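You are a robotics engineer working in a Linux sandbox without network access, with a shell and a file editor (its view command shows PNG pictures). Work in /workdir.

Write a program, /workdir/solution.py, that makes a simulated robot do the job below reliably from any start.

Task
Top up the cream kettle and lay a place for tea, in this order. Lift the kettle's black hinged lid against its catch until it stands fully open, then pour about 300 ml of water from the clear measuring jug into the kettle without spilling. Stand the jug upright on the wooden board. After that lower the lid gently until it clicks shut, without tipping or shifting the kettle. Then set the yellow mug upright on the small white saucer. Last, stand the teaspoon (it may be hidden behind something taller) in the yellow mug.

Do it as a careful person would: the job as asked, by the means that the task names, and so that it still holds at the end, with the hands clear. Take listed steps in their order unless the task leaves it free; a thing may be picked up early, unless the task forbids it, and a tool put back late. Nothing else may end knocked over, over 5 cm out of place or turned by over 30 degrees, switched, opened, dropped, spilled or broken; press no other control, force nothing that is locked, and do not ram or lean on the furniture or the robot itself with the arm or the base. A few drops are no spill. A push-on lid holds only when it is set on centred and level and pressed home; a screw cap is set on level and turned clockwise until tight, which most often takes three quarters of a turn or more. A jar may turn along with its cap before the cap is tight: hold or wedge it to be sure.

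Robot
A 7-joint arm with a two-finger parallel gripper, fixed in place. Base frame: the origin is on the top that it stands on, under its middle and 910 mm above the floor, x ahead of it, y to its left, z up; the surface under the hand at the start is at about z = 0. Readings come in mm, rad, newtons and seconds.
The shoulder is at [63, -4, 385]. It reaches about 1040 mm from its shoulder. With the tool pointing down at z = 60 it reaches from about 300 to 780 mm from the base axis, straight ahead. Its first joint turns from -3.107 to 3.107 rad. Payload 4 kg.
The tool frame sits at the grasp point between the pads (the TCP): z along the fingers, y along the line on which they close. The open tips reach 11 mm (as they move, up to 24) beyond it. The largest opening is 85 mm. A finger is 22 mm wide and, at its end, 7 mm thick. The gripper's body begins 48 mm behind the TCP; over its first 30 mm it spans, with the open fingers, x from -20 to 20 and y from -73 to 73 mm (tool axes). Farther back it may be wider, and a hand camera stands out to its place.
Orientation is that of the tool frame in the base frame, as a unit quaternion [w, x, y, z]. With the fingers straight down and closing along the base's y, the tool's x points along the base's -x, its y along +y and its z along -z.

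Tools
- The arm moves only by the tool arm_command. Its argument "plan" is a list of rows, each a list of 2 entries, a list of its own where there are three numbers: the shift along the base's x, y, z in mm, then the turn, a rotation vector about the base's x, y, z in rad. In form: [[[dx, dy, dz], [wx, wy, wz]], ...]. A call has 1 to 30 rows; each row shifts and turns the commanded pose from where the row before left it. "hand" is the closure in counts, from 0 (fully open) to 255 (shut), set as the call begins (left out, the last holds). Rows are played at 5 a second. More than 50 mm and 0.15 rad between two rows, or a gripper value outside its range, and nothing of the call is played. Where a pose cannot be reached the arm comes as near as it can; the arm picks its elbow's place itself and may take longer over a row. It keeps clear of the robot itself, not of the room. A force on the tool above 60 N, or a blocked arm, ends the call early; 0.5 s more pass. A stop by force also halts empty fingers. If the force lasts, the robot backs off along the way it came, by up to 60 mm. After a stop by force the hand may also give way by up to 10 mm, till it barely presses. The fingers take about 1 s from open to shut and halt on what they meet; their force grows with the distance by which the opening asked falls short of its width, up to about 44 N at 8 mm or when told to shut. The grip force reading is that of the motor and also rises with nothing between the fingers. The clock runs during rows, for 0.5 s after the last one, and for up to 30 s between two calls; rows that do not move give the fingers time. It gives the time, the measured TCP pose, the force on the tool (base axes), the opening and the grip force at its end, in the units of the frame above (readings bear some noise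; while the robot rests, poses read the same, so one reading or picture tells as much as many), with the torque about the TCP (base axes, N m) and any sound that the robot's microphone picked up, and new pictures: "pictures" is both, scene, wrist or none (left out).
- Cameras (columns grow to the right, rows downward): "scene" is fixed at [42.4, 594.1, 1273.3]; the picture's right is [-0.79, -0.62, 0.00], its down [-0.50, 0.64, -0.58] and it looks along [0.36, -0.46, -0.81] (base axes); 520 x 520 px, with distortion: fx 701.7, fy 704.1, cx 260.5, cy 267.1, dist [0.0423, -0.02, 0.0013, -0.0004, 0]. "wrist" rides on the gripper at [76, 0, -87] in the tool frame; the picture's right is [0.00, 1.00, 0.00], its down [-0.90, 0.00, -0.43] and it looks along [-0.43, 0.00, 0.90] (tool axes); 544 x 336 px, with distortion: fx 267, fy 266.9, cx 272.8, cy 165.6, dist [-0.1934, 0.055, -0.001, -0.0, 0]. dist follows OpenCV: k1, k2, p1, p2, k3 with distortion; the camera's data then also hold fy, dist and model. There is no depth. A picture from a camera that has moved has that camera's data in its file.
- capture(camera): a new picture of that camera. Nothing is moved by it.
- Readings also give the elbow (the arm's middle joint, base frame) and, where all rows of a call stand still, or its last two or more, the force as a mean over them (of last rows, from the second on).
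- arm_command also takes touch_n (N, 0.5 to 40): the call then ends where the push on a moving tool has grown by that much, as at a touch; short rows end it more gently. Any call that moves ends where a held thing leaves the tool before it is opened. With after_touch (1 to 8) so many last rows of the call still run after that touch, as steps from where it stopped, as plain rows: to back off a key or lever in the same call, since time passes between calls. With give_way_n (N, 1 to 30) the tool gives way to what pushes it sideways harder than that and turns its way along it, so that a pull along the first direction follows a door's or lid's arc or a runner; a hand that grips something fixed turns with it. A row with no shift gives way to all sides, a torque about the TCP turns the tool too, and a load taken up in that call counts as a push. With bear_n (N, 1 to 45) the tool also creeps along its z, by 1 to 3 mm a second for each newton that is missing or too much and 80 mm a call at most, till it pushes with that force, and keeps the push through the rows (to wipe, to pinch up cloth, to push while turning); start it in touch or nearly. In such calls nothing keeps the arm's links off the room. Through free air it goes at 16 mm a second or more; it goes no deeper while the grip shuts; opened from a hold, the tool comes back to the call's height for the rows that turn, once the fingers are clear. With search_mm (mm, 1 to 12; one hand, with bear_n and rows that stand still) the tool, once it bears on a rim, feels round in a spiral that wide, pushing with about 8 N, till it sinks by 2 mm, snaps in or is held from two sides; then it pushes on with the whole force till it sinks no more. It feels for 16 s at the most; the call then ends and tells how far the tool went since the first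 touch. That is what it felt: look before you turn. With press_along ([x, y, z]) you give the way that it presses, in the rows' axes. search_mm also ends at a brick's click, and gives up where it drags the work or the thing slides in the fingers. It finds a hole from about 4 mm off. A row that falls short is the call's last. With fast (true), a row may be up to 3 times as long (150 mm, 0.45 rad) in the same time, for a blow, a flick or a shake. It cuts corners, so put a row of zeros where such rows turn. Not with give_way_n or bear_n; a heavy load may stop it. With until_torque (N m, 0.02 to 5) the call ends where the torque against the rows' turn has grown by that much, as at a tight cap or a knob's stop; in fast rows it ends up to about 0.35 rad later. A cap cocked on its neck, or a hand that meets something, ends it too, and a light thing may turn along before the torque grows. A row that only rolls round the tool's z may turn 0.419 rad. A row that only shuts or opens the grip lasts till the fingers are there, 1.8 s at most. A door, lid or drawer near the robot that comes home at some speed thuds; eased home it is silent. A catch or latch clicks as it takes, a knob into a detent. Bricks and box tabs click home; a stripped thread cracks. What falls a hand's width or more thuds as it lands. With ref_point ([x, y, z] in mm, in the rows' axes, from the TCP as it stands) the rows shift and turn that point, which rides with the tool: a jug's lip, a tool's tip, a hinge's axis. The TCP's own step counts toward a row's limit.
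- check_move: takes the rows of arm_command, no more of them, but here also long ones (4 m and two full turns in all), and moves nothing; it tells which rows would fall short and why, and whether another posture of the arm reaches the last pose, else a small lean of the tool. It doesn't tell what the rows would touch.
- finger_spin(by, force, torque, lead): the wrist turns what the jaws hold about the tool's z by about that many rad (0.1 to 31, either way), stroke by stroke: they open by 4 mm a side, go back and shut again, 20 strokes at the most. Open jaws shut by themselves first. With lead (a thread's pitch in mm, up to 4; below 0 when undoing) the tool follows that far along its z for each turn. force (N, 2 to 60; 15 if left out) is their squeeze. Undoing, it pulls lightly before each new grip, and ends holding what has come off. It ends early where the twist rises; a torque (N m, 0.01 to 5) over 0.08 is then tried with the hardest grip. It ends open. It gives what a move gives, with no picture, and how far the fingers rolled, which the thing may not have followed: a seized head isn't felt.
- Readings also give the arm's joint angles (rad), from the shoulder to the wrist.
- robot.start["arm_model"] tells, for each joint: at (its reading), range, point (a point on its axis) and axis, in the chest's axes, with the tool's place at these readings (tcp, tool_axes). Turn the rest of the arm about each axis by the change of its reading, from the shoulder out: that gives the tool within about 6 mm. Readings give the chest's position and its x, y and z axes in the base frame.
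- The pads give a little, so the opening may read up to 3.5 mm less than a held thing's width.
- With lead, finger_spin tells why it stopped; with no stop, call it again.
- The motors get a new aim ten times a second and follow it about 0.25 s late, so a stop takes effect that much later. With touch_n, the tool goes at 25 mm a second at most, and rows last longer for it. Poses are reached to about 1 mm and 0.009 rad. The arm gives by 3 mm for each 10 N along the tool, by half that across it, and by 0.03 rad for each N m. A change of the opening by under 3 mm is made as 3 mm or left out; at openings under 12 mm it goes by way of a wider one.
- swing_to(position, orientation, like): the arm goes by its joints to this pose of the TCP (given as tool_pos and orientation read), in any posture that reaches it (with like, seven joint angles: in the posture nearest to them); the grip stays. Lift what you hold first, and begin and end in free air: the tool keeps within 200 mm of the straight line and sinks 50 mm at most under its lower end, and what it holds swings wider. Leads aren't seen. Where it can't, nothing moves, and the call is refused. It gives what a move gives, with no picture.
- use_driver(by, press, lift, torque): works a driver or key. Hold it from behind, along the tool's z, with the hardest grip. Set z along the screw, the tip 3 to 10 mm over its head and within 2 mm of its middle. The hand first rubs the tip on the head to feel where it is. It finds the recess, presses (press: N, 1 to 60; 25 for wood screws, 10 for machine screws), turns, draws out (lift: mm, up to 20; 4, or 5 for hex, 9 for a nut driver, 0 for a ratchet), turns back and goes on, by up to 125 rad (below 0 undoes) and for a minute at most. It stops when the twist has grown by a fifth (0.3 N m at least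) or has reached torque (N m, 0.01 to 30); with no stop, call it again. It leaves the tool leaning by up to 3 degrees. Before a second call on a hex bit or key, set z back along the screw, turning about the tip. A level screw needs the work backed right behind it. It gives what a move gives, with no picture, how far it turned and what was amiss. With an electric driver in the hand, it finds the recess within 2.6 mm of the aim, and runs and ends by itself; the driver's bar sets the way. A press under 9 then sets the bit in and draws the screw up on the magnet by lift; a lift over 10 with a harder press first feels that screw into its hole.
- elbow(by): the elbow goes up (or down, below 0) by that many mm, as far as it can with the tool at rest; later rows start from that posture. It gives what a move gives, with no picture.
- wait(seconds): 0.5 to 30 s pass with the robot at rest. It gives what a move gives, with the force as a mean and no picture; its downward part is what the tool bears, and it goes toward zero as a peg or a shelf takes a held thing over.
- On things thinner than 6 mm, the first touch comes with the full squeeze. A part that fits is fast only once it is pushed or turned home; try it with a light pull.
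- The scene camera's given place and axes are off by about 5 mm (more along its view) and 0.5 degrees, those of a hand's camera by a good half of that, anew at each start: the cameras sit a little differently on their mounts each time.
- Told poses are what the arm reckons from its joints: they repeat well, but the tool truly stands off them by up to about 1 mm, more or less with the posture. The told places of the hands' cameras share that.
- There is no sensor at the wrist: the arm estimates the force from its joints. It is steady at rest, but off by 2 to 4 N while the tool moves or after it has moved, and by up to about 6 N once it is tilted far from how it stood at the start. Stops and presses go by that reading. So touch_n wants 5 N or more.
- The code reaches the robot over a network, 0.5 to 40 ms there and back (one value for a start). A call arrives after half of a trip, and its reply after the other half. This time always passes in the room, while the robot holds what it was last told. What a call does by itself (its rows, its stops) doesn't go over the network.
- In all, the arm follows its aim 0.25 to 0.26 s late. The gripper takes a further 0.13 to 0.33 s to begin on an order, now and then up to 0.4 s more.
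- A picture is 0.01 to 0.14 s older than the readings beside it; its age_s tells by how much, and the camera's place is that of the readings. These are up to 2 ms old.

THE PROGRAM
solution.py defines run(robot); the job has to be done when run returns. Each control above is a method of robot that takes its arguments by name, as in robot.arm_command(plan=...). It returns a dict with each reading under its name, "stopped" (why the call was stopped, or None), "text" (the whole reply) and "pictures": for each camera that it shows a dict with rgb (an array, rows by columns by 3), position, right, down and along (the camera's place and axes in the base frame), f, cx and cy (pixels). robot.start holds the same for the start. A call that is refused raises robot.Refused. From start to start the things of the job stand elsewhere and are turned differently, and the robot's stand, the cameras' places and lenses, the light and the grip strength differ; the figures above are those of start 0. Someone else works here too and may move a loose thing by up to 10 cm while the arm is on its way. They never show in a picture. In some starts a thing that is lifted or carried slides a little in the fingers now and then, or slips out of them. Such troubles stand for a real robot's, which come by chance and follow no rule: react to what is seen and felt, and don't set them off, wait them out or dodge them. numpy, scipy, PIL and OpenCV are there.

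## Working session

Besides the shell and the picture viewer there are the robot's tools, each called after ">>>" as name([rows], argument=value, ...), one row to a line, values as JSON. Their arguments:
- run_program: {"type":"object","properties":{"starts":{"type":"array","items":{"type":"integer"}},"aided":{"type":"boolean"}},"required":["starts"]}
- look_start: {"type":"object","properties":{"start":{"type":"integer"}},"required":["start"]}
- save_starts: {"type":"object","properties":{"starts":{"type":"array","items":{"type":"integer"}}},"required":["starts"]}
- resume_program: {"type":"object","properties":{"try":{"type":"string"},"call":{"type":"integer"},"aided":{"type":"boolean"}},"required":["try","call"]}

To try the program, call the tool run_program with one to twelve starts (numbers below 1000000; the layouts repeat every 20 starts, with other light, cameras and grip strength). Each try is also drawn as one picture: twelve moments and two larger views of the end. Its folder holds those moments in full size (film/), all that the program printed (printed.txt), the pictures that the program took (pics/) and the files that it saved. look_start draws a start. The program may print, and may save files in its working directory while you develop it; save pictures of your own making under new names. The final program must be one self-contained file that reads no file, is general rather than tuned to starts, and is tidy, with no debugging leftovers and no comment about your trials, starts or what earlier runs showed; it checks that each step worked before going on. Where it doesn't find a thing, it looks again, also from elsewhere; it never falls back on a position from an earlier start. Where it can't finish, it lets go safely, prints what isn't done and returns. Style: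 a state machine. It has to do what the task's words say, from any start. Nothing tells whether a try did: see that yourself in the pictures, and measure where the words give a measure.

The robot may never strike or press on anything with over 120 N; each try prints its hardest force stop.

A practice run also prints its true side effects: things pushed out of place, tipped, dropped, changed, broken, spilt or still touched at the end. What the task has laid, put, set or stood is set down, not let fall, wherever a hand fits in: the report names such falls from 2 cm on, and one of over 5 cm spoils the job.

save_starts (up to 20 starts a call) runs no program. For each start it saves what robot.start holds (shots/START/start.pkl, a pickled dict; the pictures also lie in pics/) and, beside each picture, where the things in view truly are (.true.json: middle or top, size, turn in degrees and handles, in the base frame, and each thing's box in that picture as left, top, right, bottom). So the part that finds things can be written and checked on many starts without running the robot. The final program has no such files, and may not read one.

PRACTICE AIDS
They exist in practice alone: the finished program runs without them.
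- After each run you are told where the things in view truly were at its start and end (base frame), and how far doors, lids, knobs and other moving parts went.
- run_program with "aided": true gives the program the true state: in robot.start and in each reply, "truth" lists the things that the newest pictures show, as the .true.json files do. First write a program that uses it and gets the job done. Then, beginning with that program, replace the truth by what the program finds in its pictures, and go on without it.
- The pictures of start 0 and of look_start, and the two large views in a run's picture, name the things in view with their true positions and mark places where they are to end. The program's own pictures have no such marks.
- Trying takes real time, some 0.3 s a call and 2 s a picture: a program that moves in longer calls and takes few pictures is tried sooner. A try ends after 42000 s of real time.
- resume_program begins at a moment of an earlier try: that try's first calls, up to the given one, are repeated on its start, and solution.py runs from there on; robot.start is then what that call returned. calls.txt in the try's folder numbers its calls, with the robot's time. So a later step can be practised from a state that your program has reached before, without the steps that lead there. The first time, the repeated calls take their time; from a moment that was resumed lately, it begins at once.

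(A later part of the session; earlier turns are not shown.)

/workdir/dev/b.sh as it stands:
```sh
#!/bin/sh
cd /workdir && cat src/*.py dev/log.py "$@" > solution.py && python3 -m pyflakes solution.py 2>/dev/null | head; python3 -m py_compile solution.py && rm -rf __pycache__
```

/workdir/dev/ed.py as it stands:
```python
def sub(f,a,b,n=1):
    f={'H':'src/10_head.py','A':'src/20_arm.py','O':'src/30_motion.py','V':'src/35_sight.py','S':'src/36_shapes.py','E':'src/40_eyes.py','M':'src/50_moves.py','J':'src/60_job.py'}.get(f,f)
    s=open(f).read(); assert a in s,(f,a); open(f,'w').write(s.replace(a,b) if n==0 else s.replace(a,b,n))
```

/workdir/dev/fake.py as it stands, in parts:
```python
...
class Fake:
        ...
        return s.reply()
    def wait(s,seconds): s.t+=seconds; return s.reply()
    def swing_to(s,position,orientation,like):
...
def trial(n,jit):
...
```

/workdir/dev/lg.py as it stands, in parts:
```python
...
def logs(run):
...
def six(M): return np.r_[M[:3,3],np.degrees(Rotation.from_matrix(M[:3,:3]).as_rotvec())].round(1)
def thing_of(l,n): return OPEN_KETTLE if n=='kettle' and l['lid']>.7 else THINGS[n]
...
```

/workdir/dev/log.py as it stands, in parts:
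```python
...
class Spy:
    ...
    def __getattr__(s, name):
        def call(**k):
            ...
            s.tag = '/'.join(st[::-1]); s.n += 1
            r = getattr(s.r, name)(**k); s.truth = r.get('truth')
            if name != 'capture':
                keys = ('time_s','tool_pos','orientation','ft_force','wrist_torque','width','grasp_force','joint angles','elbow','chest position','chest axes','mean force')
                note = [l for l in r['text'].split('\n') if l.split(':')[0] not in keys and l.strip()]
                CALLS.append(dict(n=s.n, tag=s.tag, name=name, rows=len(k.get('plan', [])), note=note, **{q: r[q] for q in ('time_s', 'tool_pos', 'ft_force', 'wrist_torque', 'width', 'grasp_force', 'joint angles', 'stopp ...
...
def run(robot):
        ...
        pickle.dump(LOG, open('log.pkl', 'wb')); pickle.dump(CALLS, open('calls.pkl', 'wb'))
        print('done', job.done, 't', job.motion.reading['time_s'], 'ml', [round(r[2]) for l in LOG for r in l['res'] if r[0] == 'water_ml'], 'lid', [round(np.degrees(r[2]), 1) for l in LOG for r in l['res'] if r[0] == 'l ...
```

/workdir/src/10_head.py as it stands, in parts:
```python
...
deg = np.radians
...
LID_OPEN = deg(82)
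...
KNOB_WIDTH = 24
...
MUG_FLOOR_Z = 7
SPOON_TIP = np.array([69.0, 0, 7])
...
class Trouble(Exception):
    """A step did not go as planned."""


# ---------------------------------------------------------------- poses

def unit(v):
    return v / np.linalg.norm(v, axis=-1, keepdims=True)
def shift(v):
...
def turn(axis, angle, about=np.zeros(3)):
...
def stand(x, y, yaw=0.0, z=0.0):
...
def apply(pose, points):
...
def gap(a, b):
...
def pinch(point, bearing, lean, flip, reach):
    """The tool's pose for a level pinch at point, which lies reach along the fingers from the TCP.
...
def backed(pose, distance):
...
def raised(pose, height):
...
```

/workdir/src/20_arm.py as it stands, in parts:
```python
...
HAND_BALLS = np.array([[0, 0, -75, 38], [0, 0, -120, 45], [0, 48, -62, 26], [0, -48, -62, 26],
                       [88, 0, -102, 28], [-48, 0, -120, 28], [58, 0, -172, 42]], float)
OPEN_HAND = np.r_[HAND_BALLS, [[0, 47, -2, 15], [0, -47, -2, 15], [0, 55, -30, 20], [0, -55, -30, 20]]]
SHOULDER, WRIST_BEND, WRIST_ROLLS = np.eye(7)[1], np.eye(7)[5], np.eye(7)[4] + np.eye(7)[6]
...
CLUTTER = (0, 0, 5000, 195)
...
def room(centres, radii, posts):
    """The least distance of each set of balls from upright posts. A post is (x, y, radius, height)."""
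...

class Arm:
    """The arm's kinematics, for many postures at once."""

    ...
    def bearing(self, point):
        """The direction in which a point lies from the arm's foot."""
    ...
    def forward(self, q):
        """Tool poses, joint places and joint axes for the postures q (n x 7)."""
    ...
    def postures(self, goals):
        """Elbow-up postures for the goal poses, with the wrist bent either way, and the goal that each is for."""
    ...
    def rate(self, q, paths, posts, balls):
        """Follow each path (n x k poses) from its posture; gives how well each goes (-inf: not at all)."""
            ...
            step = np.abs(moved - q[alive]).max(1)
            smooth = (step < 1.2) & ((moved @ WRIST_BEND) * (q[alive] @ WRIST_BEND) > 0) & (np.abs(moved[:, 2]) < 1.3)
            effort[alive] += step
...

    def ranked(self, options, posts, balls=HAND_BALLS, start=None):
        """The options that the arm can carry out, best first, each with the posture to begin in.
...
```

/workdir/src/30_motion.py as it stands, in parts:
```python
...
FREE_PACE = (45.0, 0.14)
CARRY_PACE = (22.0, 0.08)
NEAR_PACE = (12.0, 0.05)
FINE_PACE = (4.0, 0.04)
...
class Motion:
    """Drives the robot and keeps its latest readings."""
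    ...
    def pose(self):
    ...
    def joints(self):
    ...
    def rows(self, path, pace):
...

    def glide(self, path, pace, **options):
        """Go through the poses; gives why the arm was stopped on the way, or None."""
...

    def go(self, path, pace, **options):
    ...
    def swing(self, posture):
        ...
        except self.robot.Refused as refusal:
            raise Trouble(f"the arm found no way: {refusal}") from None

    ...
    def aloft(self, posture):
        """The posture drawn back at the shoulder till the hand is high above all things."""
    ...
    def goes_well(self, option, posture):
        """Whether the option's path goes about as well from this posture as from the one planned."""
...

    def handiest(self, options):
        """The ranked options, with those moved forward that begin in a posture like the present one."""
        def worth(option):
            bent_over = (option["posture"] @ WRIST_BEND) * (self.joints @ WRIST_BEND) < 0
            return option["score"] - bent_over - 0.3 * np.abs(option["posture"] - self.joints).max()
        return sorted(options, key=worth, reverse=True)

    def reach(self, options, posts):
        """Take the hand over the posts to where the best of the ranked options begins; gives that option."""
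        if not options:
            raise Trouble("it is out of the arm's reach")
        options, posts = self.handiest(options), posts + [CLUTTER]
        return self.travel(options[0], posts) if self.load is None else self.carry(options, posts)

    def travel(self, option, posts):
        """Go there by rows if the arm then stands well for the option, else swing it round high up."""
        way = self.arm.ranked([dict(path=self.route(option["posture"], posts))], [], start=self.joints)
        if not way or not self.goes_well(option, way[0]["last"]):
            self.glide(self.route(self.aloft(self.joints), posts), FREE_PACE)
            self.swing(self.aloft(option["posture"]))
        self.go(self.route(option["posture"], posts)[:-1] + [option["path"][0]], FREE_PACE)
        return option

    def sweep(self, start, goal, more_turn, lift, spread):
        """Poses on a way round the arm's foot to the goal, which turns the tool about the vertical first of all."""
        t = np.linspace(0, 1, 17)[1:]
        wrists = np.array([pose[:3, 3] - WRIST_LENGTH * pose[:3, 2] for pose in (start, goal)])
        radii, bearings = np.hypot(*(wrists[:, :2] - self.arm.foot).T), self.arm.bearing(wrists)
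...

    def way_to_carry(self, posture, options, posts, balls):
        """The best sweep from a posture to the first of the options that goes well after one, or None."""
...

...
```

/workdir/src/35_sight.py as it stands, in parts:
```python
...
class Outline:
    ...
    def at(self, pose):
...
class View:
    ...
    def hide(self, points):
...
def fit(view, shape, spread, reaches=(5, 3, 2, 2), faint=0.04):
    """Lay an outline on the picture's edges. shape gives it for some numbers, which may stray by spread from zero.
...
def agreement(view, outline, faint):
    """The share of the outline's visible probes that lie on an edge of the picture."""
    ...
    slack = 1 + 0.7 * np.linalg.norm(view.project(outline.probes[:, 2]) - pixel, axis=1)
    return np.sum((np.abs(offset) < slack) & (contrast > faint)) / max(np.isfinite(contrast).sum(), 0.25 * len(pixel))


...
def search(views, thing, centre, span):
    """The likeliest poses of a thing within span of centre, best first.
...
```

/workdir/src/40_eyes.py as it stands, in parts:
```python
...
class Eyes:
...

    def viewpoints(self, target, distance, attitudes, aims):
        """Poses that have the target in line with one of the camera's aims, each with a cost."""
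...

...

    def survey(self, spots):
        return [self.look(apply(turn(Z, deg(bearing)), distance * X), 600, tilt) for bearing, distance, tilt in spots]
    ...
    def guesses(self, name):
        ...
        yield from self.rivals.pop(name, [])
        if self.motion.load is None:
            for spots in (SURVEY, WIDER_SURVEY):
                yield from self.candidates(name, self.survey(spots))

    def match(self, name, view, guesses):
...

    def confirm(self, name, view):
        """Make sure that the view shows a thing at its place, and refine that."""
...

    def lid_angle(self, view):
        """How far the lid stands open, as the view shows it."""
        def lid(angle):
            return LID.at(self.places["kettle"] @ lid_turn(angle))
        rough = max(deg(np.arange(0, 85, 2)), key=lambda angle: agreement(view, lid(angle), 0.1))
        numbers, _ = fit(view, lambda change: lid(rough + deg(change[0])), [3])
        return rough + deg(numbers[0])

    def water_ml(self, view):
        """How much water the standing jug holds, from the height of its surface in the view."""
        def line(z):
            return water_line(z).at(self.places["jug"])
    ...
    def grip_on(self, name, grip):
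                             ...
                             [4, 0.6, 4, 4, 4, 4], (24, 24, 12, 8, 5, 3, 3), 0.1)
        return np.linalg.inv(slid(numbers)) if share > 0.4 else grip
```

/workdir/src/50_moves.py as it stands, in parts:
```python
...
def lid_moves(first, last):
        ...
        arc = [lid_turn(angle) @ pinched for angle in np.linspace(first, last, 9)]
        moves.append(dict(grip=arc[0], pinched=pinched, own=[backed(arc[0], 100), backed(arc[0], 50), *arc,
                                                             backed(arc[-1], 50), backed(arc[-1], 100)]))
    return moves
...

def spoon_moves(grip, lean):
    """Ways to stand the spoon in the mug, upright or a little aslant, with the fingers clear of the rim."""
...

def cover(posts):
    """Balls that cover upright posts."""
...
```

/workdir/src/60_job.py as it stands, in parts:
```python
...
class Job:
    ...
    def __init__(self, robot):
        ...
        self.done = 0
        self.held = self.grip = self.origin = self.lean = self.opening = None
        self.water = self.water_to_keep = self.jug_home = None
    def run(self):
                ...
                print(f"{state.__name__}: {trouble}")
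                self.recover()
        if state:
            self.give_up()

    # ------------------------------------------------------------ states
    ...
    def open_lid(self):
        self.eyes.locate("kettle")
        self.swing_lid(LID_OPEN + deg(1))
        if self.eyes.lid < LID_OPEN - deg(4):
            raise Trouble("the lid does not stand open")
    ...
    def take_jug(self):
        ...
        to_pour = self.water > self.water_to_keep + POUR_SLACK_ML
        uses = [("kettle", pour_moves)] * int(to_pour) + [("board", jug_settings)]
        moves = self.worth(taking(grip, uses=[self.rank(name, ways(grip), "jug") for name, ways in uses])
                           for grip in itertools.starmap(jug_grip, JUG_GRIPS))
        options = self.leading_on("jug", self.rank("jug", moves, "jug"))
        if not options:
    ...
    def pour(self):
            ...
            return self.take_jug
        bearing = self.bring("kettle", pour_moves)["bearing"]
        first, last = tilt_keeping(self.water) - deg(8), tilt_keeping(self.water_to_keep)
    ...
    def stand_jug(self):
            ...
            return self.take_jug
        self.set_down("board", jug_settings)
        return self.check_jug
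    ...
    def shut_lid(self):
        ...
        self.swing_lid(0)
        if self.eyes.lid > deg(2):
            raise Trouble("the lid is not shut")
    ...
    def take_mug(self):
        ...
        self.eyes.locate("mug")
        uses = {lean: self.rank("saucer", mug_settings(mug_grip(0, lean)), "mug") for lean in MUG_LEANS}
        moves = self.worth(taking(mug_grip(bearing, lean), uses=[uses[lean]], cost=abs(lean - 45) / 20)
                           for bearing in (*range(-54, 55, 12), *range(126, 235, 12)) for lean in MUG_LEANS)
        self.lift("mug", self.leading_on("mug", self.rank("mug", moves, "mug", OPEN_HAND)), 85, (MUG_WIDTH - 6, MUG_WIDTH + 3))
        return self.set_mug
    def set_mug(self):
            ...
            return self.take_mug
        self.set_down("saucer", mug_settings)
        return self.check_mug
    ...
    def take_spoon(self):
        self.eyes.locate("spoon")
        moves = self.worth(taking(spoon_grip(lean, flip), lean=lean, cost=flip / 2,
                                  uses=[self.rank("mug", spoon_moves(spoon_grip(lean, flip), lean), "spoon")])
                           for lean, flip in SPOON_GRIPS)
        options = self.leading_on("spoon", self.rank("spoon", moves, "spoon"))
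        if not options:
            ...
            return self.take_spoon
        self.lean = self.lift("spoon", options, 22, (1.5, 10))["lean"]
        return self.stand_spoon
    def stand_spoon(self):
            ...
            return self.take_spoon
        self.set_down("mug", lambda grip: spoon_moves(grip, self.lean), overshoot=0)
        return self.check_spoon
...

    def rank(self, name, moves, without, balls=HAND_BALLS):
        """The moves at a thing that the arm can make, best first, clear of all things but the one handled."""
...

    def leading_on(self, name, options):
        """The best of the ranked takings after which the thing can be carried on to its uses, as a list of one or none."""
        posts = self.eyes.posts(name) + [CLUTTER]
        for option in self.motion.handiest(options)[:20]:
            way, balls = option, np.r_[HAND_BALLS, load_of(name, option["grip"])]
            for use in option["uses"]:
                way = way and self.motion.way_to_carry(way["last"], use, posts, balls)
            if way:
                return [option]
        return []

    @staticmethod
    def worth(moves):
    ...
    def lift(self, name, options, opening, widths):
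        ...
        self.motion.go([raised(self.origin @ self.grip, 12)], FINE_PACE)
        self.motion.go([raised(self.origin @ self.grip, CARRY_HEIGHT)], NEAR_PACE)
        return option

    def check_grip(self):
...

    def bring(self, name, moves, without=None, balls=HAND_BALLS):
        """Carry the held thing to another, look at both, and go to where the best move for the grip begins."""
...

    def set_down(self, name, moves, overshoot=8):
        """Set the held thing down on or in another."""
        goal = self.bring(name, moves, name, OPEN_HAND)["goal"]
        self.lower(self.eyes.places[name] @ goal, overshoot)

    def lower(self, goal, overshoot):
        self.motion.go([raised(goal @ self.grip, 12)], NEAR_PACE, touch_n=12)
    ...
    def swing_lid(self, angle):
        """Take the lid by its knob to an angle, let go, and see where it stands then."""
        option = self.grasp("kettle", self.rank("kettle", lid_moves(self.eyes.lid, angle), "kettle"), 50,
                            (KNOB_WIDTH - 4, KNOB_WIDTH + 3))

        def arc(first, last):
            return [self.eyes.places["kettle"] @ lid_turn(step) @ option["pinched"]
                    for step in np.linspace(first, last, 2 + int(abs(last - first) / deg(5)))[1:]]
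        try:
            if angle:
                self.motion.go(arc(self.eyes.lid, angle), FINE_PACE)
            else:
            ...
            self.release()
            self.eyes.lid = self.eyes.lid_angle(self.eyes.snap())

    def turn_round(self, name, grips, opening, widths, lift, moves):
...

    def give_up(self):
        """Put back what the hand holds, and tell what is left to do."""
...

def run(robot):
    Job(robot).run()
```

```bash
cd /workdir && python3 - <<'E'
exec(open('dev/ed.py').read())
def between_(f,a,b,new):
    s=open(f).read(); i=s.index(a); j=s.index(b,i) if b else len(s); open(f,'w').write(s[:i]+new+s[j:])
sub('H','''    """A step did not go as planned."""
''','''    """A step did not go as planned."""


class NoWay(Trouble):
    """The arm has no way to do what is asked."""
''')
between_('src/30_motion.py','    def way_to_carry(',None,'''    def ways_to_carry(self, posture, stages, posts, balls):
        """Sweeps from a posture to options of the first stage, from which the later stages can be got to as well."""
        start = self.arm.forward(posture[None])[0][0]
        shapes = list(itertools.product((0, 2 * np.pi, -2 * np.pi), (0, 60, 130, 220), (0, -70, 70, 150)))
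        for option in [option for option in stages[0] if bent_alike(option["posture"], posture)][:10]:
            sweeps = self.arm.ranked([dict(path=self.sweep(start, option["path"][0], *shape), option=option,
                                           cost=(shape[1] + abs(shape[2])) / 80) for shape in shapes], posts, balls, posture)
            if not sweeps:
                continue
            scores, _ = self.arm.rate(np.array([sweep["last"] for sweep in sweeps]), np.array([option["path"]] * len(sweeps)),
                                      option["posts"], option["balls"])
            way = sweeps[np.argmax(scores + [sweep["score"] for sweep in sweeps])]
            if np.isfinite(scores).any() and (not stages[1:] or any(self.ways_to_carry(way["last"], stages[1:], posts, balls))):
                yield way

    def carry(self, stages, posts):
        """Carry what is held, without tilting it on the way, to where an option of the first stage begins."""
        for way in self.ways_to_carry(self.joints, stages, posts, self.balls):
            if self.passable([*way["path"], *way["option"]["path"][1:]]):
                self.go(way["path"], CARRY_PACE)
                return way["option"]
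        raise NoWay("no way to carry it was found")


''')
between_('src/30_motion.py','    def handiest(','    def sweep(','''    def handiest(self, options):
        """The ranked options, with those moved forward that begin in a posture like the present one."""
        return sorted(options, key=lambda option: 0.3 * np.abs(option["posture"] - self.joints).max()
                      - bent_alike(option["posture"], self.joints) - option["score"])

    def reach(self, options, posts, onward=()):
        """Take the hand over the posts to where the best of the ranked options begins; gives that option.

        What the hand holds has to be able to go on from there to an option of each onward stage.
        """
        if not options:
            raise NoWay("it is out of the arm's reach")
        options, posts = self.handiest(options), posts + [CLUTTER]
        return self.travel(options[0], posts) if self.load is None else self.carry([options, *onward], posts)

    def travel(self, option, posts):
        """Go there by rows if the arm then stands well for the option, else swing it round high up."""
        route = self.route(option["posture"], posts)
        way = self.arm.ranked([dict(path=route)], [], start=self.joints)
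        if not (way and self.goes_well(option, way[0]["last"]) and self.passable(route[::1 + len(route) // 30])):
            self.glide(self.route(self.aloft(self.joints), posts), FREE_PACE)
            self.swing(self.aloft(option["posture"]))
            route = self.route(option["posture"], posts)
        self.go(route[:-1] + [option["path"][0]], FREE_PACE)
        return option

''')
sub('O','''    def glide(self, path, pace, **options):''','''    def passable(self, path):
        """Whether the robot itself finds the poses in reach, one after the other."""
        try:
            return "fall short" not in self.robot.check_move(plan=self.rows(path, (np.inf, np.inf)))["text"]
        except self.robot.Refused:
            return False

    def glide(self, path, pace, **options):''')
sub('O','raise Trouble(f"the arm found no way','raise NoWay(f"the arm found no way')
sub('A','''class Arm:''','''def bent_alike(a, b):
    """Whether the wrist is bent the same way in two postures."""
    return (a @ WRIST_BEND) * (b @ WRIST_BEND) > 0


class Arm:''')
sub('A','((moved @ WRIST_BEND) * (q[alive] @ WRIST_BEND) > 0)','bent_alike(moved, q[alive])')
between_('src/40_eyes.py','    def viewpoints(','    def survey(','''    def view_from(self, attitudes, aims, target, distance, onward=()):
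        """Take a picture with the hand in one of the attitudes, and the target in line with one of the camera's aims."""
        options = [dict(path=[shift(target - apply(attitude @ self.mount, farther * distance * aim)) @ attitude],
                        cost=cost + 8 * (farther - 1))
                   for (attitude, cost), aim, farther in itertools.product(attitudes, aims, (1, 1.2, 1.45, 1.75, 2.1))]
        posts = self.posts()
        self.motion.reach(self.arm.ranked(options, posts + [CLUTTER], self.motion.balls), posts, onward)
        return self.snap()

    def look(self, target, distance, tilt):
        """Take a picture of a point from so far away, and so many degrees off the vertical."""
        home = self.arm.bearing(target) + np.pi
        attitudes = [(pinch(target, home + deg(side), deg(25.5 + tilt + more), 0, 0), abs(side) / 60 + abs(more) / 10)
                     for side, more in itertools.product((0, 30, -30, 60, -60), (0, 12, -12, 24, -24))]
        return self.view_from(attitudes, [Z], target, distance)

    def peek(self, target, distance, onward):
        """Take a picture of a point past what the hand holds, which stays as upright as it is."""
        load = self.motion.load[:, :3]
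        aside = np.copysign(1, -load[:, 1].mean())
        aims = unit(np.array([(0, -0.36, 1), (0.4 * aside, -0.2, 1), (0.6 * aside, -0.05, 1)]))
        attitudes = [(turn(Z, deg(side)) @ self.motion.pose, abs(side) / 180) for side in range(-180, 180, 20)]
        view = self.view_from(attitudes, aims, target, distance, onward)
        view.hide(apply(view.tool, load))
        return view

''')
sub('E','''        if self.motion.load is None:
            for spots in (SURVEY, WIDER_SURVEY):
                yield from self.candidates(name, self.survey(spots))
''','''        for spots in (SURVEY, WIDER_SURVEY):
            yield from self.candidates(name, self.survey(spots))
''')
sub('E','''    def confirm(self, name, view):''','''    def recheck(self, name, onward):
        """With the hand full, look whether a thing has been moved. It has if two pictures agree on a new place."""
        thing, guess = self.thing(name), self.places[name]
        for farther in (1, 1.15, 1.4):
            try:
                view = self.peek(apply(guess, thing.middle), farther * thing.distance, onward)
            except NoWay:
                return
            place = self.match(name, view, [self.places[name], guess] + search([view], thing, self.places[name][:3, 3], 120))
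            if place is None:
                continue
            if gap(place, self.places[name]) < 8:
                return
            if gap(place, guess) < 8:
                self.places[name] = place
                return
            guess = place

    def confirm(self, name, view):''')
between_('src/40_eyes.py','    def lid_angle(','    def water_ml(','''    def lid_angle(self, view):
        """How far the lid stands open, as the view shows it."""
        def lid(rough, change):
            outline = LID.at(lid_turn(rough + deg(change[0]))) + KETTLE_HANDLE
            return outline.at(self.places["kettle"] @ stand(*change[1:3], deg(change[3])))
        fits = {rough: fit(view, lambda change: lid(rough, change), [4, 1.5, 1.5, 1], (8, 5, 3, 2), 0.1)
                for rough in np.linspace(0, LID_OPEN, 11)}
        rough = max(fits, key=lambda angle: fits[angle][1])
        return rough + deg(fits[rough][0][0])

''')
sub('V','max(np.isfinite(contrast).sum(), 0.25 * len(pixel))','max(np.isfinite(contrast).sum(), 0.5 * len(pixel))')
sub('E','if share > 0.4 else grip','if share > 0.35 else grip')
between_('src/60_job.py','    def leading_on(','    @staticmethod','''    def leading_on(self, name, options):
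        """The best of the ranked takings after which the thing can be carried on to its uses, as a list of one or none."""
        posts = self.eyes.posts(name) + [CLUTTER]
        for option in self.motion.handiest(options)[:20]:
            balls = np.r_[HAND_BALLS, load_of(name, option["grip"])]
            if any(self.motion.ways_to_carry(option["last"], option["uses"], posts, balls)):
                return [option]
        return []

''')
between_('src/60_job.py','    def bring(','    def set_down(','''    def bring(self, name, moves, onward=(), without=None, balls=HAND_BALLS):
        """Carry the held thing to another, to where the best of the moves for its grip begins; gives that move."""
        self.check_grip()
        self.eyes.recheck(name, [self.rank(name, moves(self.grip), without, balls), *onward])
        return self.motion.reach(self.rank(name, moves(self.grip), without, balls), self.eyes.posts(), onward)

''')
sub('J','''        goal = self.bring(name, moves, name, OPEN_HAND)["goal"]
''','''        goal = self.bring(name, moves, without=name, balls=OPEN_HAND)["goal"]
        self.check_grip()
''')
sub('J','self.bring("kettle", pour_moves)["bearing"]','self.bring("kettle", pour_moves, [self.rank("board", jug_settings(self.grip), "board")])["bearing"]')
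sub('J','''        def arc(first, last):
            return [self.eyes.places["kettle"] @ lid_turn(step) @ option["pinched"]
''','''        kettle = self.eyes.places["kettle"]
        pinched = np.linalg.inv(kettle @ lid_turn(self.eyes.lid)) @ self.motion.pose

        def arc(first, last):
            return [kettle @ lid_turn(step) @ pinched
''')
sub('J','''        option = self.grasp("kettle", self.rank("kettle", lid_moves(self.eyes.lid, angle), "kettle"), 50,
                            (KNOB_WIDTH - 4, KNOB_WIDTH + 3))

''','''        options = self.rank("kettle", lid_moves(self.eyes.lid, angle), "kettle")
        self.grasp("kettle", options, 50, (KNOB_WIDTH - 4, KNOB_WIDTH + 3))
''')
sub('M','''dict(grip=arc[0], pinched=pinched, own=[backed(arc[0], 100), backed(arc[0], 50), *arc,
                                                             backed(arc[-1], 50), backed(arc[-1], 100)]))''','''dict(grip=arc[0], own=[backed(arc[0], 100), backed(arc[0], 50), *arc,
                                            backed(arc[-1], 50), backed(arc[-1], 100)]))''')
sub('J','''            self.eyes.lid = self.eyes.lid_angle(self.eyes.snap())
''','''            seen = self.eyes.lid_angle(self.eyes.snap())
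            self.eyes.lid = angle if abs(seen - angle) < deg(7) else seen
''')
sub('J','self.swing_lid(LID_OPEN + deg(1))','self.swing_lid(LID_OPEN)')
sub('J','self.motion.go(arc(self.eyes.lid, angle), FINE_PACE)','self.motion.go(arc(self.eyes.lid, angle + deg(1)), FINE_PACE)')
sub('J','if self.eyes.lid < LID_OPEN - deg(4):','if self.eyes.lid != LID_OPEN:')
sub('J','if self.eyes.lid > deg(2):','if self.eyes.lid != 0:')
sub('J','''                self.recover()
''','''                self.recover()
                if self.held and visits[state] % 2 == 0:
                    self.put_back()
''')
between_('src/60_job.py','    def give_up(','def run(robot)','''    def put_back(self):
        """Set the held thing down where it was taken from, or else right where it is."""
        back = dict(path=self.origin @ np.array(setting(self.grip, np.eye(4))["own"]))
        try:
            self.motion.reach(self.arm.ranked([back], self.eyes.posts()), self.eyes.posts())
            self.lower(self.origin, 8)
        except Trouble:
            self.motion.glide([raised(self.motion.pose, -self.motion.pose[2, 3])], FINE_PACE, touch_n=7)
            self.eyes.places[self.held] = self.motion.pose @ np.linalg.inv(self.grip)
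            self.release()

    def give_up(self):
        if self.held:
            self.put_back()
        print("Not done:", ", ".join(STEPS[self.done:]))


''')
sub('dev/fake.py',"    def wait(s,","    def check_move(s,plan): assert len(plan)<=30; return {'text':''}\n    def wait(s,")
sub('dev/log.py',"r = getattr(s.r, name)(**k); s.truth = r.get('truth')\n            if name != 'capture':","r = getattr(s.r, name)(**k); s.truth = r.get('truth')\n            if name == 'check_move':\n                if 'short' in r['text']: print(s.n, s.tag, r['text'][:130])\n            elif name != 'capture':")
sub('dev/log.py',"round(np.degrees(r[2]), 1)","round(float(np.degrees(r[2])), 1)")
E
cat > dev/t.py <<'E'
exec(open('/workdir/dev/lg.py').read())
e=Eyes.__new__(Eyes)
for run in ('009_start4','012_start4','012_start12'):
  for l in logs(run):
    if l['tag'].endswith('swing_lid'): e.places=l['places']; print(run,np.degrees(e.lid_angle(l['view'])))
    for f,a,r in l['res']:
        if f=='match' and 'grasp' in l['tag'] and r is not None: print(l['tag'],agreement(l['view'],thing_of(l,a[0]).outline.at(r),.03))
        if f=='grip_on' and l['n']<60: print(l['n'],'grip',agreement(l['view'],THINGS[a[0]].outline.at(l['view'].tool@np.linalg.inv(r)),.1),six(a[1]@np.linalg.inv(r)))
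E
python3 dev/t.py; export OMP_NUM_THREADS=1 OPENBLAS_NUM_THREADS=1; time python3 dev/fake.py 0 20 | sed 's/array//g' | cut -c1-260
```

```text
open_lid/swing_lid/grasp:kettle 0.9428571428571428
009_start4 79.6676651242484
take_jug/lift:jug/grasp:jug 0.9027777777777778
45 grip 0.5833333333333334 [ 4.2  0.9 -5.4 -2.6 -3.  -2. ]
49 grip 0.7297297297297297 [  8.8  12.3 -17.5  -1.6  -5.5  -8.3]
53 grip 0.6578947368421053 [ 0.8  3.7 -1.5  1.  -0.6 -1. ]
open_lid/swing_lid/grasp:kettle 0.926829268292683
012_start4 79.08212190851044
take_jug/lift:jug/grasp:jug 0.875
43 grip 0.7777777777777778 [ 1.7 -2.9 -2.7 -1.4 -1.2  0.4]
open_lid/swing_lid/grasp:kettle 0.9512195121951219
012_start12 80.27408385324246
0 done 6 t367 cpu8 sw5 bottle kettle3.9 jug10.2 jug6.3 kettle3.8 mug7.0 spoon12.0 spoon8.1 
1 done 6 t352 cpu8 sw4 bottle kettle3.2 jug11.9 jug7.9 kettle3.7 mug7.6 spoon12.0 spoon8.1 
2 done 6 t299 cpu6 sw3 bottle kettle2.7 jug6.4 kettle3.9 mug7.6 spoon7.2 
3 done 6 t348 cpu9 sw3 bottle kettle3.0 jug11.1 jug5.6 kettle3.6 mug7.6 spoon12.1 spoon8.1 
4 done 6 t302 cpu7 sw1 bottle kettle3.9 jug5.8 kettle3.9 mug7.9 spoon3.6 
5 done 6 t339 cpu8 sw5 bottle kettle3.9 jug11.9 jug7.9 kettle3.9 mug7.8 spoon7.8 
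6 done 6 t281 cpu7 sw1 bottle kettle3.9 jug7.5 kettle3.9 mug8.1 spoon7.4 
7 done 6 t344 cpu9 sw4 bottle kettle3.9 jug10.8 jug6.8 kettle3.8 mug8.1 spoon11.9 spoon8.1 
8 done 6 t354 cpu8 sw4 bottle kettle2.4 jug12.0 jug8.0 kettle3.9 mug7.4 spoon12.0 spoon8.1 
9 done 6 t337 cpu7 sw3 bottle kettle3.9 jug7.3 kettle3.6 mug7.6 spoon7.9 spoon6.8 
10 done 6 t328 cpu8 sw3 bottle kettle3.9 jug10.5 jug7.0 kettle3.9 mug7.3 spoon7.2 
11 done 6 t354 cpu9 sw4 bottle kettle3.3 jug10.8 jug6.8 kettle2.7 mug7.1 spoon12.0 spoon8.1 
12 done 6 t333 cpu7 sw5 bottle kettle2.7 jug5.9 kettle3.9 mug7.6 spoon9.9 spoon8.1 
13 done 6 t348 cpu8 sw4 bottle kettle3.9 jug11.4 jug7.4 kettle3.9 mug7.7 spoon5.0 
14 done 6 t338 cpu8 sw4 bottle kettle1.9 jug5.7 kettle3.4 mug8.1 spoon12.0 spoon8.1 
15 done 6 t356 cpu8 sw7 bottle kettle3.9 jug4.5 kettle3.9 mug7.4 spoon11.6 spoon8.1 
16 done 6 t349 cpu7 sw4 bottle kettle3.9 jug11.6 jug7.7 kettle3.9 mug7.4 spoon5.1 
17 done 6 t389 cpu10 sw6 bottle kettle2.8 jug11.8 jug7.8 kettle3.8 mug8.1 spoon10.4 spoon7.8 
18 done 6 t340 cpu7 sw4 bottle kettle3.9 jug11.8 jug7.7 kettle3.9 mug6.5 spoon8.1 
19 done 2 t313 cpu7 sw0 bottle kettle3.0 jug6.8 jug7.6 jug7.6 jug7.6 {'stand_jug: no way to carry it was found': 4, 'Not done: stand the jug on the board, shut the lid, set the mug on the saucer, stand the spoon in the mug': 1}
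real	1m23.854s
user	2m34.921s
sys	0m0.091s
```

```bash
cd /workdir && cat > dev/t.py <<'E'
import sys
src=open('/workdir/dev/fake.py').read().split("if __name__")[0]
exec(src)
oc=Motion.carry
def carry(self,stages,posts):
    P=lambda *a:print(*a,file=sys.stderr)
    P('carry from',self.pose[:3,3].round(),self.pose[:3,2].round(2),self.joints.round(2),'n',[len(s) for s in stages])
    try: return oc(self,stages,posts)
    except Trouble:
        for o in stages[0][:8]: P('  ',o['path'][0][:3,3].round(),o['path'][0][:3,2].round(2),o['posture'].round(2),round(o['score'],1))
        if len(stages)==1: raise SystemExit
        raise
Motion.carry=carry
for n in map(int,sys.argv[1:]):
    try: print(trial(n,0)[:100],file=sys.stderr)
    except SystemExit: pass
E
export OMP_NUM_THREADS=1 OPENBLAS_NUM_THREADS=1; python3 dev/t.py 19 2>&1 | sed 's/np.float64//g; s/array//g'
```

```text
carry from [453. 213. 296.] [ 0.29 -0.76 -0.57] [ 1.29  0.85  0.56  1.49  0.44  1.38 -2.2 ] n [124, 6, 7]
carry from [391.  49. 323.] [ 0.29 -0.76 -0.57] [ 1.36  0.54  0.68  2.07  0.64  1.1  -2.33] n [6, 7]
carry from [435.  73. 327.] [ 0.43  0.69 -0.57] [-1.22  0.49 -0.9   2.32 -1.1   0.65  2.38] n [8, 3]
   [ 389. -473.  332.] [ 0.65  0.5  -0.57] [-1.37  0.97 -0.01  0.96 -0.83  1.71  2.14] -3.8
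   [ 389. -473.  332.] [ 0.65  0.5  -0.57] [-1.37  0.97 -0.01  0.96  2.31 -1.71 -1.01] -3.8
   [196. 296. 289.] [ 0.38 -0.72 -0.57] [ 1.54  0.77  0.01  1.57 -2.72 -1.68  0.37] -4.3
   [196. 296. 289.] [ 0.38 -0.72 -0.57] [ 1.54  0.77  0.01  1.57  0.42  1.68 -2.77] -4.6
   [336. 342. 289.] [ 0.11 -0.81 -0.57] [ 1.19  1.02  0.    1.01  0.46  1.96 -2.63] -5.9
   [336. 342. 289.] [ 0.11 -0.81 -0.57] [ 1.19  1.02  0.    1.01 -2.68 -1.96  0.51] -5.9
   [-83.   1. 404.] [ 0.61 -0.55 -0.57] [ 2.66  0.32 -0.01  1.95 -0.21  1.81  2.94] -7.9
   [-83.   1. 404.] [ 0.61 -0.55 -0.57] [ 2.66  0.32 -0.01  1.95  2.93 -1.81 -0.2 ] -7.8
carry from [435.  73. 327.] [ 0.43  0.69 -0.57] [-1.22  0.49 -0.9   2.32 -1.1   0.65  2.38] n [3]
   [457.  30. 310.] [ 0.58 -0.58 -0.57] [ 0.77  0.41  0.01  2.29 -1.84 -1.01  0.53] 2.1
   [457.  -5. 310.] [ 0.58 -0.58 -0.57] [ 0.68  0.38  0.01  2.36 -1.74 -0.97  0.49] 1.7
   [474.  11. 310.] [ 0.41 -0.71 -0.57] [ 0.68  0.5   0.01  2.08 -2.04 -1.13  0.62] 1.4
```

```bash
cd /workdir && sed -i 's/        if len(stages)==1: raise SystemExit//; s/stages\[0\]\[:8\]/stages[0][:3]/' dev/t.py; export OMP_NUM_THREADS=1 OPENBLAS_NUM_THREADS=1; python3 dev/t.py 19 2>&1 | sed 's/np.float64//g; s/array//g' | tail -n +11 | head -40
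```

```text
carry from [435.  73. 337.] [ 0.43  0.69 -0.57] [-1.23  0.46 -0.9   2.31 -1.08  0.69  2.34] n [8, 3]
   [ 389. -473.  332.] [ 0.65  0.5  -0.57] [-1.37  0.97 -0.01  0.96 -0.83  1.71  2.14] -3.8
   [ 389. -473.  332.] [ 0.65  0.5  -0.57] [-1.37  0.97 -0.01  0.96  2.31 -1.71 -1.01] -3.8
   [196. 296. 289.] [ 0.38 -0.72 -0.57] [ 1.54  0.77  0.01  1.57  0.42  1.68 -2.77] -4.6
carry from [435.  73. 337.] [ 0.43  0.69 -0.57] [-1.23  0.46 -0.9   2.31 -1.08  0.69  2.34] n [3]
   [457.  30. 310.] [ 0.58 -0.58 -0.57] [ 0.77  0.41  0.01  2.29 -1.84 -1.01  0.53] 2.1
   [457.  -5. 310.] [ 0.58 -0.58 -0.57] [ 0.68  0.38  0.01  2.36 -1.74 -0.97  0.49] 1.7
   [474.  11. 310.] [ 0.41 -0.71 -0.57] [ 0.68  0.5   0.01  2.08 -2.04 -1.13  0.62] 1.4
carry from [435.  73. 347.] [ 0.43  0.69 -0.57] [-1.24  0.42 -0.9   2.29 -1.07  0.73  2.3 ] n [2]
carry from [453. 213. 296.] [ 0.29 -0.76 -0.57] [ 1.37  0.89  0.71  1.49  0.34  1.34 -2.11] n [8, 3]
   [172. 253. 320.] [ 0.01 -0.82 -0.57] [ 1.36  0.72  0.01  1.55  0.19  1.81 -2.96] -3.6
   [243. 318. 289.] [ 0.29 -0.76 -0.57] [ 1.41  0.85  0.01  1.39  0.44  1.77 -2.72] -4.0
   [172. 253. 320.] [ 0.01 -0.82 -0.57] [ 1.36  0.72  0.01  1.55 -2.95 -1.81  0.18] -3.6
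carry from [453. 213. 296.] [ 0.29 -0.76 -0.57] [ 1.37  0.89  0.71  1.49  0.34  1.34 -2.11] n [3]
   [457.  30. 310.] [ 0.58 -0.58 -0.57] [ 0.77  0.41  0.01  2.29 -1.84 -1.01  0.53] 2.1
   [457.  -5. 310.] [ 0.58 -0.58 -0.57] [ 0.68  0.38  0.01  2.36 -1.74 -0.97  0.49] 1.7
   [474.  11. 310.] [ 0.41 -0.71 -0.57] [ 0.68  0.5   0.01  2.08 -2.04 -1.13  0.62] 1.4
carry from [453. 213. 306.] [ 0.29 -0.76 -0.57] [ 1.37  0.87  0.71  1.49  0.35  1.36 -2.1 ] n [2]
carry from [453. 213. 296.] [ 0.29 -0.76 -0.57] [ 1.38  0.9   0.74  1.49  0.32  1.34 -2.09] n [8, 3]
   [172. 253. 320.] [ 0.01 -0.82 -0.57] [ 1.36  0.72  0.01  1.55  0.19  1.81 -2.96] -3.6
   [243. 318. 289.] [ 0.29 -0.76 -0.57] [ 1.41  0.85  0.01  1.39  0.44  1.77 -2.72] -4.0
   [172. 253. 320.] [ 0.01 -0.82 -0.57] [ 1.36  0.72  0.01  1.55 -2.95 -1.81  0.18] -3.6
carry from [453. 213. 296.] [ 0.29 -0.76 -0.57] [ 1.38  0.9   0.74  1.49  0.32  1.34 -2.09] n [3]
   [457.  30. 310.] [ 0.58 -0.58 -0.57] [ 0.77  0.41  0.01  2.29 -1.84 -1.01  0.53] 2.1
   [457.  -5. 310.] [ 0.58 -0.58 -0.57] [ 0.68  0.38  0.01  2.36 -1.74 -0.97  0.49] 1.7
   [474.  11. 310.] [ 0.41 -0.71 -0.57] [ 0.68  0.5   0.01  2.08 -2.04 -1.13  0.62] 1.4
carry from [453. 213. 306.] [ 0.29 -0.76 -0.57] [ 1.39  0.88  0.74  1.49  0.33  1.35 -2.08] n [2]
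carry from [453. 213. 296.] [ 0.29 -0.76 -0.57] [ 1.39  0.91  0.76  1.49  0.31  1.33 -2.08] n [2]
19 done 2 t313 cpu7 sw0 bottle kettle3.0 jug6.8 jug7.6 jug7.6 jug7.6 {'stand_jug: no way to carry it
```

```bash
cd /workdir && cat >> dev/ed.py <<'E'
FILES={'H':'src/10_head.py','A':'src/20_arm.py','O':'src/30_motion.py','V':'src/35_sight.py','S':'src/36_shapes.py','E':'src/40_eyes.py','M':'src/50_moves.py','J':'src/60_job.py'}
def span(f,a,b,new):
    f=FILES.get(f,f); s=open(f).read(); i=s.index(a); j=s.index(b,i) if b else len(s); open(f,'w').write(s[:i]+new+s[j:])
E
python3 - <<'E'
exec(open('dev/ed.py').read())
span('M','def spoon_moves(','def cover(','''def spoon_settings(grip):
    """Ways to stand the spoon in the mug, upright or a little aslant, with the fingers clear of the rim."""
    lean = np.degrees(np.arctan2(grip[0, 2], -grip[2, 2]))
    return [setting(grip, turn(Z, deg(bearing)) @ shift([tip, 0, MUG_FLOOR_Z + 2]) @ turn(Y, deg(90 - slant)) @ shift(-SPOON_TIP),
                    cost=max(0, 45 - lean - slant) / 10)
            for bearing in range(0, 360, 15) for slant, tip in ((0, -10), (10, 5), (18, 17)) if lean + slant > 33]


# What is done at each thing with another in the hand.
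USES = {"kettle": pour_moves, "board": jug_settings, "saucer": mug_settings, "mug": spoon_settings}


''')
sub('J','''        uses = [("kettle", pour_moves)] * int(to_pour) + [("board", jug_settings)]
        moves = self.worth(taking(grip, uses=[self.rank(name, ways(grip), "jug") for name, ways in uses])
''','''        targets = ("kettle", "board") if to_pour else ("board",)
        moves = self.worth(taking(grip, uses=[self.uses(name, "jug", grip) for name in targets])
''')
sub('J','self.bring("kettle", pour_moves, [self.rank("board", jug_settings(self.grip), "board")])["bearing"]','self.bring("kettle", "board")["bearing"]')
sub('J','self.set_down("board", jug_settings)','self.set_down("board")')
sub('J','self.set_down("saucer", mug_settings)','self.set_down("saucer")')
sub('J','self.set_down("mug", lambda grip: spoon_moves(grip, self.lean), overshoot=0)','self.set_down("mug", overshoot=0)')
sub('J','''{lean: self.rank("saucer", mug_settings(mug_grip(0, lean)), "mug") for''','''{lean: self.uses("saucer", "mug", mug_grip(0, lean)) for''')
sub('J','''        moves = self.worth(taking(spoon_grip(lean, flip), lean=lean, cost=flip / 2,
                                  uses=[self.rank("mug", spoon_moves(spoon_grip(lean, flip), lean), "spoon")])
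''','''        moves = self.worth(taking(spoon_grip(lean, flip), cost=flip / 2, uses=[self.uses("mug", "spoon", spoon_grip(lean, flip))])
''')
sub('J','''self.lean = self.lift("spoon", options, 22, (1.5, 10))["lean"]''','''self.lift("spoon", options, 22, (1.5, 10))''')
sub('J','self.origin = self.lean = self.opening','self.origin = self.opening')
sub('J','''CARRY_HEIGHT)], NEAR_PACE)
        return option
''','''CARRY_HEIGHT)], NEAR_PACE)
''')
span('J','    def rank(self','    def leading_on(','''    def rank(self, name, moves, balls=HAND_BALLS, without=()):
        """The moves at a thing that the arm can make, best first, clear of all other things."""
        options = [dict(move, path=self.eyes.places[name] @ np.array(move["own"])) for move in moves]
        return self.arm.ranked(options, self.eyes.posts(name, *without), balls)

    def uses(self, name, held, grip):
        """The ranked moves at a thing that can be made with another, held by this grip."""
        moves, balls = USES[name](grip), cover(THINGS[held].posts)
        if name == "board":
            place, posts = self.eyes.places[name], self.eyes.posts(name, held)
            moves = [move for move in moves if room(apply(place @ move["goal"], balls[:, :3]), balls[:, 3], posts) > 10]
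        return self.rank(name, moves, OPEN_HAND if held == "mug" else HAND_BALLS, [held])

''')
sub('J','self.rank("jug", moves, "jug")','self.rank("jug", moves)')
sub('J','self.rank("spoon", moves, "spoon")','self.rank("spoon", moves)')
sub('J','self.rank("mug", moves, "mug", OPEN_HAND)','self.rank("mug", moves, OPEN_HAND)')
sub('J','self.rank("kettle", lid_moves(self.eyes.lid, angle), "kettle")','self.rank("kettle", lid_moves(self.eyes.lid, angle))')
span('J','    def bring(','    def lower(','''    def bring(self, name, *later):
        """Carry the held thing to where its best use at another begins, with a look at that on the way; gives the move."""
        self.check_grip()
        stages = [self.uses(target, self.held, self.grip) for target in (name, *later)]
        self.eyes.recheck(name, stages)
        return self.motion.reach(self.uses(name, self.held, self.grip), self.eyes.posts(), stages[1:])

    def set_down(self, name, overshoot=8):
        """Set the held thing down on or in another."""
        goal = self.bring(name)["goal"]
        self.check_grip()
        self.lower(self.eyes.places[name] @ goal, overshoot)

''')
sub('J','''        return self.arm.ranked(options, self.eyes.posts(name, *without), balls)
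''','''        return self.arm.ranked(options, self.eyes.posts(*(without or [name])), balls)
''')
sub('J','''OPEN_HAND if held == "mug" else HAND_BALLS, [held])''','''OPEN_HAND if held == "mug" else HAND_BALLS, [held, "mug"])''')
sub('J','''    def rank(self, name, moves, balls=HAND_BALLS, without=()):
        """The moves at a thing that the arm can make, best first, clear of all other things."""''','''    def rank(self, name, moves, balls=HAND_BALLS, held=None):
        """The moves at a thing that the arm can make, best first, clear of all things but the one handled."""''')
sub('J','self.eyes.posts(*(without or [name]))','self.eyes.posts(held or name)')
sub('J','''HAND_BALLS, [held, "mug"])''','''HAND_BALLS, held)''')
E
export OMP_NUM_THREADS=1 OPENBLAS_NUM_THREADS=1; time python3 dev/fake.py 0 20 | sed 's/array//g' | cut -c1-260; dev/b.sh
```

```text
0 done 6 t367 cpu8 sw5 bottle kettle3.9 jug10.2 jug6.3 kettle3.8 mug7.0 spoon12.0 spoon8.1 
1 done 6 t352 cpu8 sw4 bottle kettle3.2 jug11.9 jug7.9 kettle3.7 mug7.6 spoon12.0 spoon8.1 
2 done 6 t299 cpu6 sw3 bottle kettle2.7 jug6.4 kettle3.9 mug7.6 spoon7.2 
3 done 6 t348 cpu8 sw3 bottle kettle3.0 jug11.1 jug5.6 kettle3.6 mug7.6 spoon12.1 spoon8.1 
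4 done 6 t302 cpu7 sw1 bottle kettle3.9 jug5.8 kettle3.9 mug7.9 spoon3.6 
5 done 6 t339 cpu7 sw5 bottle kettle3.9 jug11.9 jug7.9 kettle3.9 mug7.8 spoon7.8 
6 done 6 t281 cpu6 sw1 bottle kettle3.9 jug7.5 kettle3.9 mug8.1 spoon7.4 
7 done 6 t344 cpu9 sw4 bottle kettle3.9 jug10.8 jug6.8 kettle3.8 mug8.1 spoon11.9 spoon8.1 
8 done 6 t355 cpu7 sw4 bottle kettle2.4 jug12.0 jug8.0 kettle3.9 mug7.4 spoon12.0 spoon8.1 
9 done 6 t336 cpu7 sw3 bottle kettle3.9 jug7.3 kettle3.6 mug7.6 spoon7.9 spoon6.8 
10 done 6 t327 cpu7 sw3 bottle kettle3.9 jug10.5 jug7.0 kettle3.9 mug7.3 spoon7.2 
11 done 6 t354 cpu8 sw4 bottle kettle3.3 jug10.8 jug6.8 kettle2.7 mug7.1 spoon12.0 spoon8.1 
12 done 6 t333 cpu6 sw5 bottle kettle2.7 jug5.9 kettle3.9 mug7.6 spoon9.9 spoon8.1 
13 done 6 t347 cpu7 sw4 bottle kettle3.9 jug11.4 jug7.4 kettle3.9 mug7.7 spoon5.0 
14 done 6 t338 cpu7 sw4 bottle kettle1.9 jug5.7 kettle3.4 mug8.1 spoon12.0 spoon8.1 
15 done 6 t356 cpu7 sw7 bottle kettle3.9 jug4.5 kettle3.9 mug7.4 spoon11.6 spoon8.1 
16 done 6 t348 cpu6 sw4 bottle kettle3.9 jug11.6 jug7.7 kettle3.9 mug7.4 spoon5.1 
17 done 6 t392 cpu9 sw6 bottle kettle2.8 jug11.8 jug7.8 kettle3.8 mug8.1 spoon10.4 spoon7.8 
18 done 6 t340 cpu6 sw4 bottle kettle3.9 jug11.8 jug7.7 kettle3.9 mug6.5 spoon8.1 
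19 done 6 t337 cpu6 sw3 bottle kettle3.0 jug6.8 kettle3.9 mug7.6 spoon12.0 spoon8.1 
real	1m16.782s
user	2m22.776s
sys	0m0.061s
```

>>> run_program(starts=[4,12], aided=true)

```text
start 4: the program ran to its end; ended at 916 s after 452 calls; force stops 0; side effects: none; picture: runs/013_start4/film.png
truly, at the start (base frame, mm): kettle lid middle [659.0, -27.0, 199.0], turned to -0.0 degrees (shut 0.0, open 82.0); measuring jug middle [445.0, 197.0, 73.0], turned 167.0 degrees; kettle middle [660.0, 1.0, 98.0], turned 90.0 degrees; board top [453.0, -122.0, 14.0], turned 103.0 degrees; mug middle [679.0, -228.0, 48.0], turned 77.0 degrees; saucer top [850.0, -230.0, 6.0], turned 0.0 degrees; teaspoon middle [676.0, 237.0, 7.0], turned 40.0 degrees; dish soap cap middle [243.0, -274.0, 183.0], turned -110.0 degrees; dish soap bottle middle [243.0, -274.0, 95.0], turned -110.0 degrees
truly, at the end (base frame, mm): kettle lid middle [659.0, 24.0, 256.0], turned to 82.0 degrees (shut 0.0, open 82.0); measuring jug middle [436.0, -104.0, 87.0], turned 144.0 degrees; kettle middle [659.0, 2.0, 98.0], turned 89.0 degrees; board top [453.0, -122.0, 14.0], turned 103.0 degrees; mug middle [679.0, -228.0, 48.0], turned 77.0 degrees; saucer top [850.0, -230.0, 6.0], turned 0.0 degrees; teaspoon middle [676.0, 237.0, 7.0], turned 40.0 degrees; wooden board middle [453.0, -122.0, 7.0], turned 103.0 degrees; dish soap cap middle [243.0, -274.0, 183.0], turned -110.0 degrees; dish soap bottle middle [243.0, -274.0, 95.0], turned -110.0 degrees; kettle switch middle [756.0, 24.0, 22.0], turned to 0.0 degrees (shut 0.0, open 14.0); tap lever middle [59.0, -265.0, 154.0], turned to 0.0 degrees (shut 0.0, open 40.0); dish brush middle [418.0, -447.0, -22.0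], turned 32.0 degrees; tap temperature dial middle [59.0, -265.0, 94.0], turned to 0.0 degrees (shut 0.0, open 60.0)
truly, parts that move: kettle lid turns from 0 (shut) to 82 (open) degrees: -0 at the start, -0 to 82 on the way, 82 at the end; kettle switch turns from 0 (shut) to 14 (open) degrees: -0 at the start, -0 to -0 on the way, 0 at the end; tap lever turns from 0 (shut) to 40 (open) degrees: 0 at the start, 0 to 0 on the way, 0 at the end; tap temperature dial turns from 0 (shut) to 60 (open) degrees: 0 at the start, 0 to 0 on the way, 0 at the end
Not done: stand the jug on the board, shut the lid, set the mug on the saucer, stand the spoon in the mug
done 2 t 915.6 ml [375, 163, 163, 155, 154, 149, 152, 144, 148, 144, 144, 145, 144, 143] lid [79.1]

start 12: the program ran to its end; ended at 175 s after 122 calls; force stops 0; side effects: none; picture: runs/013_start12/film.png
truly, at the start (base frame, mm): kettle lid middle [664.0, 28.0, 199.0], turned to -0.0 degrees (shut 0.0, open 82.0); measuring jug middle [417.0, 141.0, 73.0], turned -14.0 degrees; kettle middle [664.0, 0.0, 98.0], turned -89.0 degrees; board top [430.0, -80.0, 14.0], turned 0.0 degrees; mug middle [676.0, -242.0, 48.0], turned 170.0 degrees; saucer top [850.0, -180.0, 6.0], turned 0.0 degrees; teaspoon middle [752.0, 319.0, 7.0], turned -150.0 degrees
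truly, at the end (base frame, mm): kettle lid middle [662.0, -31.0, 256.0], turned to 81.8 degrees (shut 0.0, open 82.0); measuring jug middle [417.0, 141.0, 73.0], turned -14.0 degrees; kettle middle [661.0, -9.0, 98.0], turned -89.0 degrees; board top [430.0, -80.0, 14.0], turned 0.0 degrees; mug middle [676.0, -242.0, 48.0], turned 170.0 degrees; saucer top [850.0, -180.0, 6.0], turned 0.0 degrees; teaspoon middle [752.0, 319.0, 7.0], turned -150.0 degrees; kettle switch middle [565.0, -35.0, 22.0], turned to 0.0 degrees (shut 0.0, open 14.0); wooden board middle [430.0, -80.0, 7.0], turned 0.0 degrees; kettle base middle [912.0, 20.0, 12.0], turned 0.0 degrees
truly, parts that move: kettle lid turns from 0 (shut) to 82 (open) degrees: -0 at the start, -0 to 82 on the way, 81.8 at the end; kettle switch turns from 0 (shut) to 14 (open) degrees: -0 at the start, -0 to -0 on the way, 0 at the end; tap lever turns from 0 (shut) to 40 (open) degrees: 0 at the start, 0 to 0 on the way, 0 at the end; tap temperature dial turns from 0 (shut) to 60 (open) degrees: 0 at the start, 0 to 0 on the way, 0 at the end; tap spout turns from 0 (shut) to -55 (open) degrees: 0 at the start, 0 to 0 on the way, 0 at the end; hand soap pump slides from 0 (shut) to 14 (open) mm: -0 at the start, -0 to -0 on the way, -0 at the end
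open_lid: the lid does not stand open
open_lid: the kettle is no longer where it was
open_lid: the kettle is no longer where it was
open_lid: the kettle is no longer where it was
open_lid: the kettle is no longer where it was
open_lid: the kettle is no longer where it was
open_lid: the kettle is no longer where it was
Not done: open the lid, pour the water, stand the jug on the board, shut the lid, set the mug on the saucer, stand the spoon in the mug
done 0 t 174.9 ml [] lid [-3.3]
```

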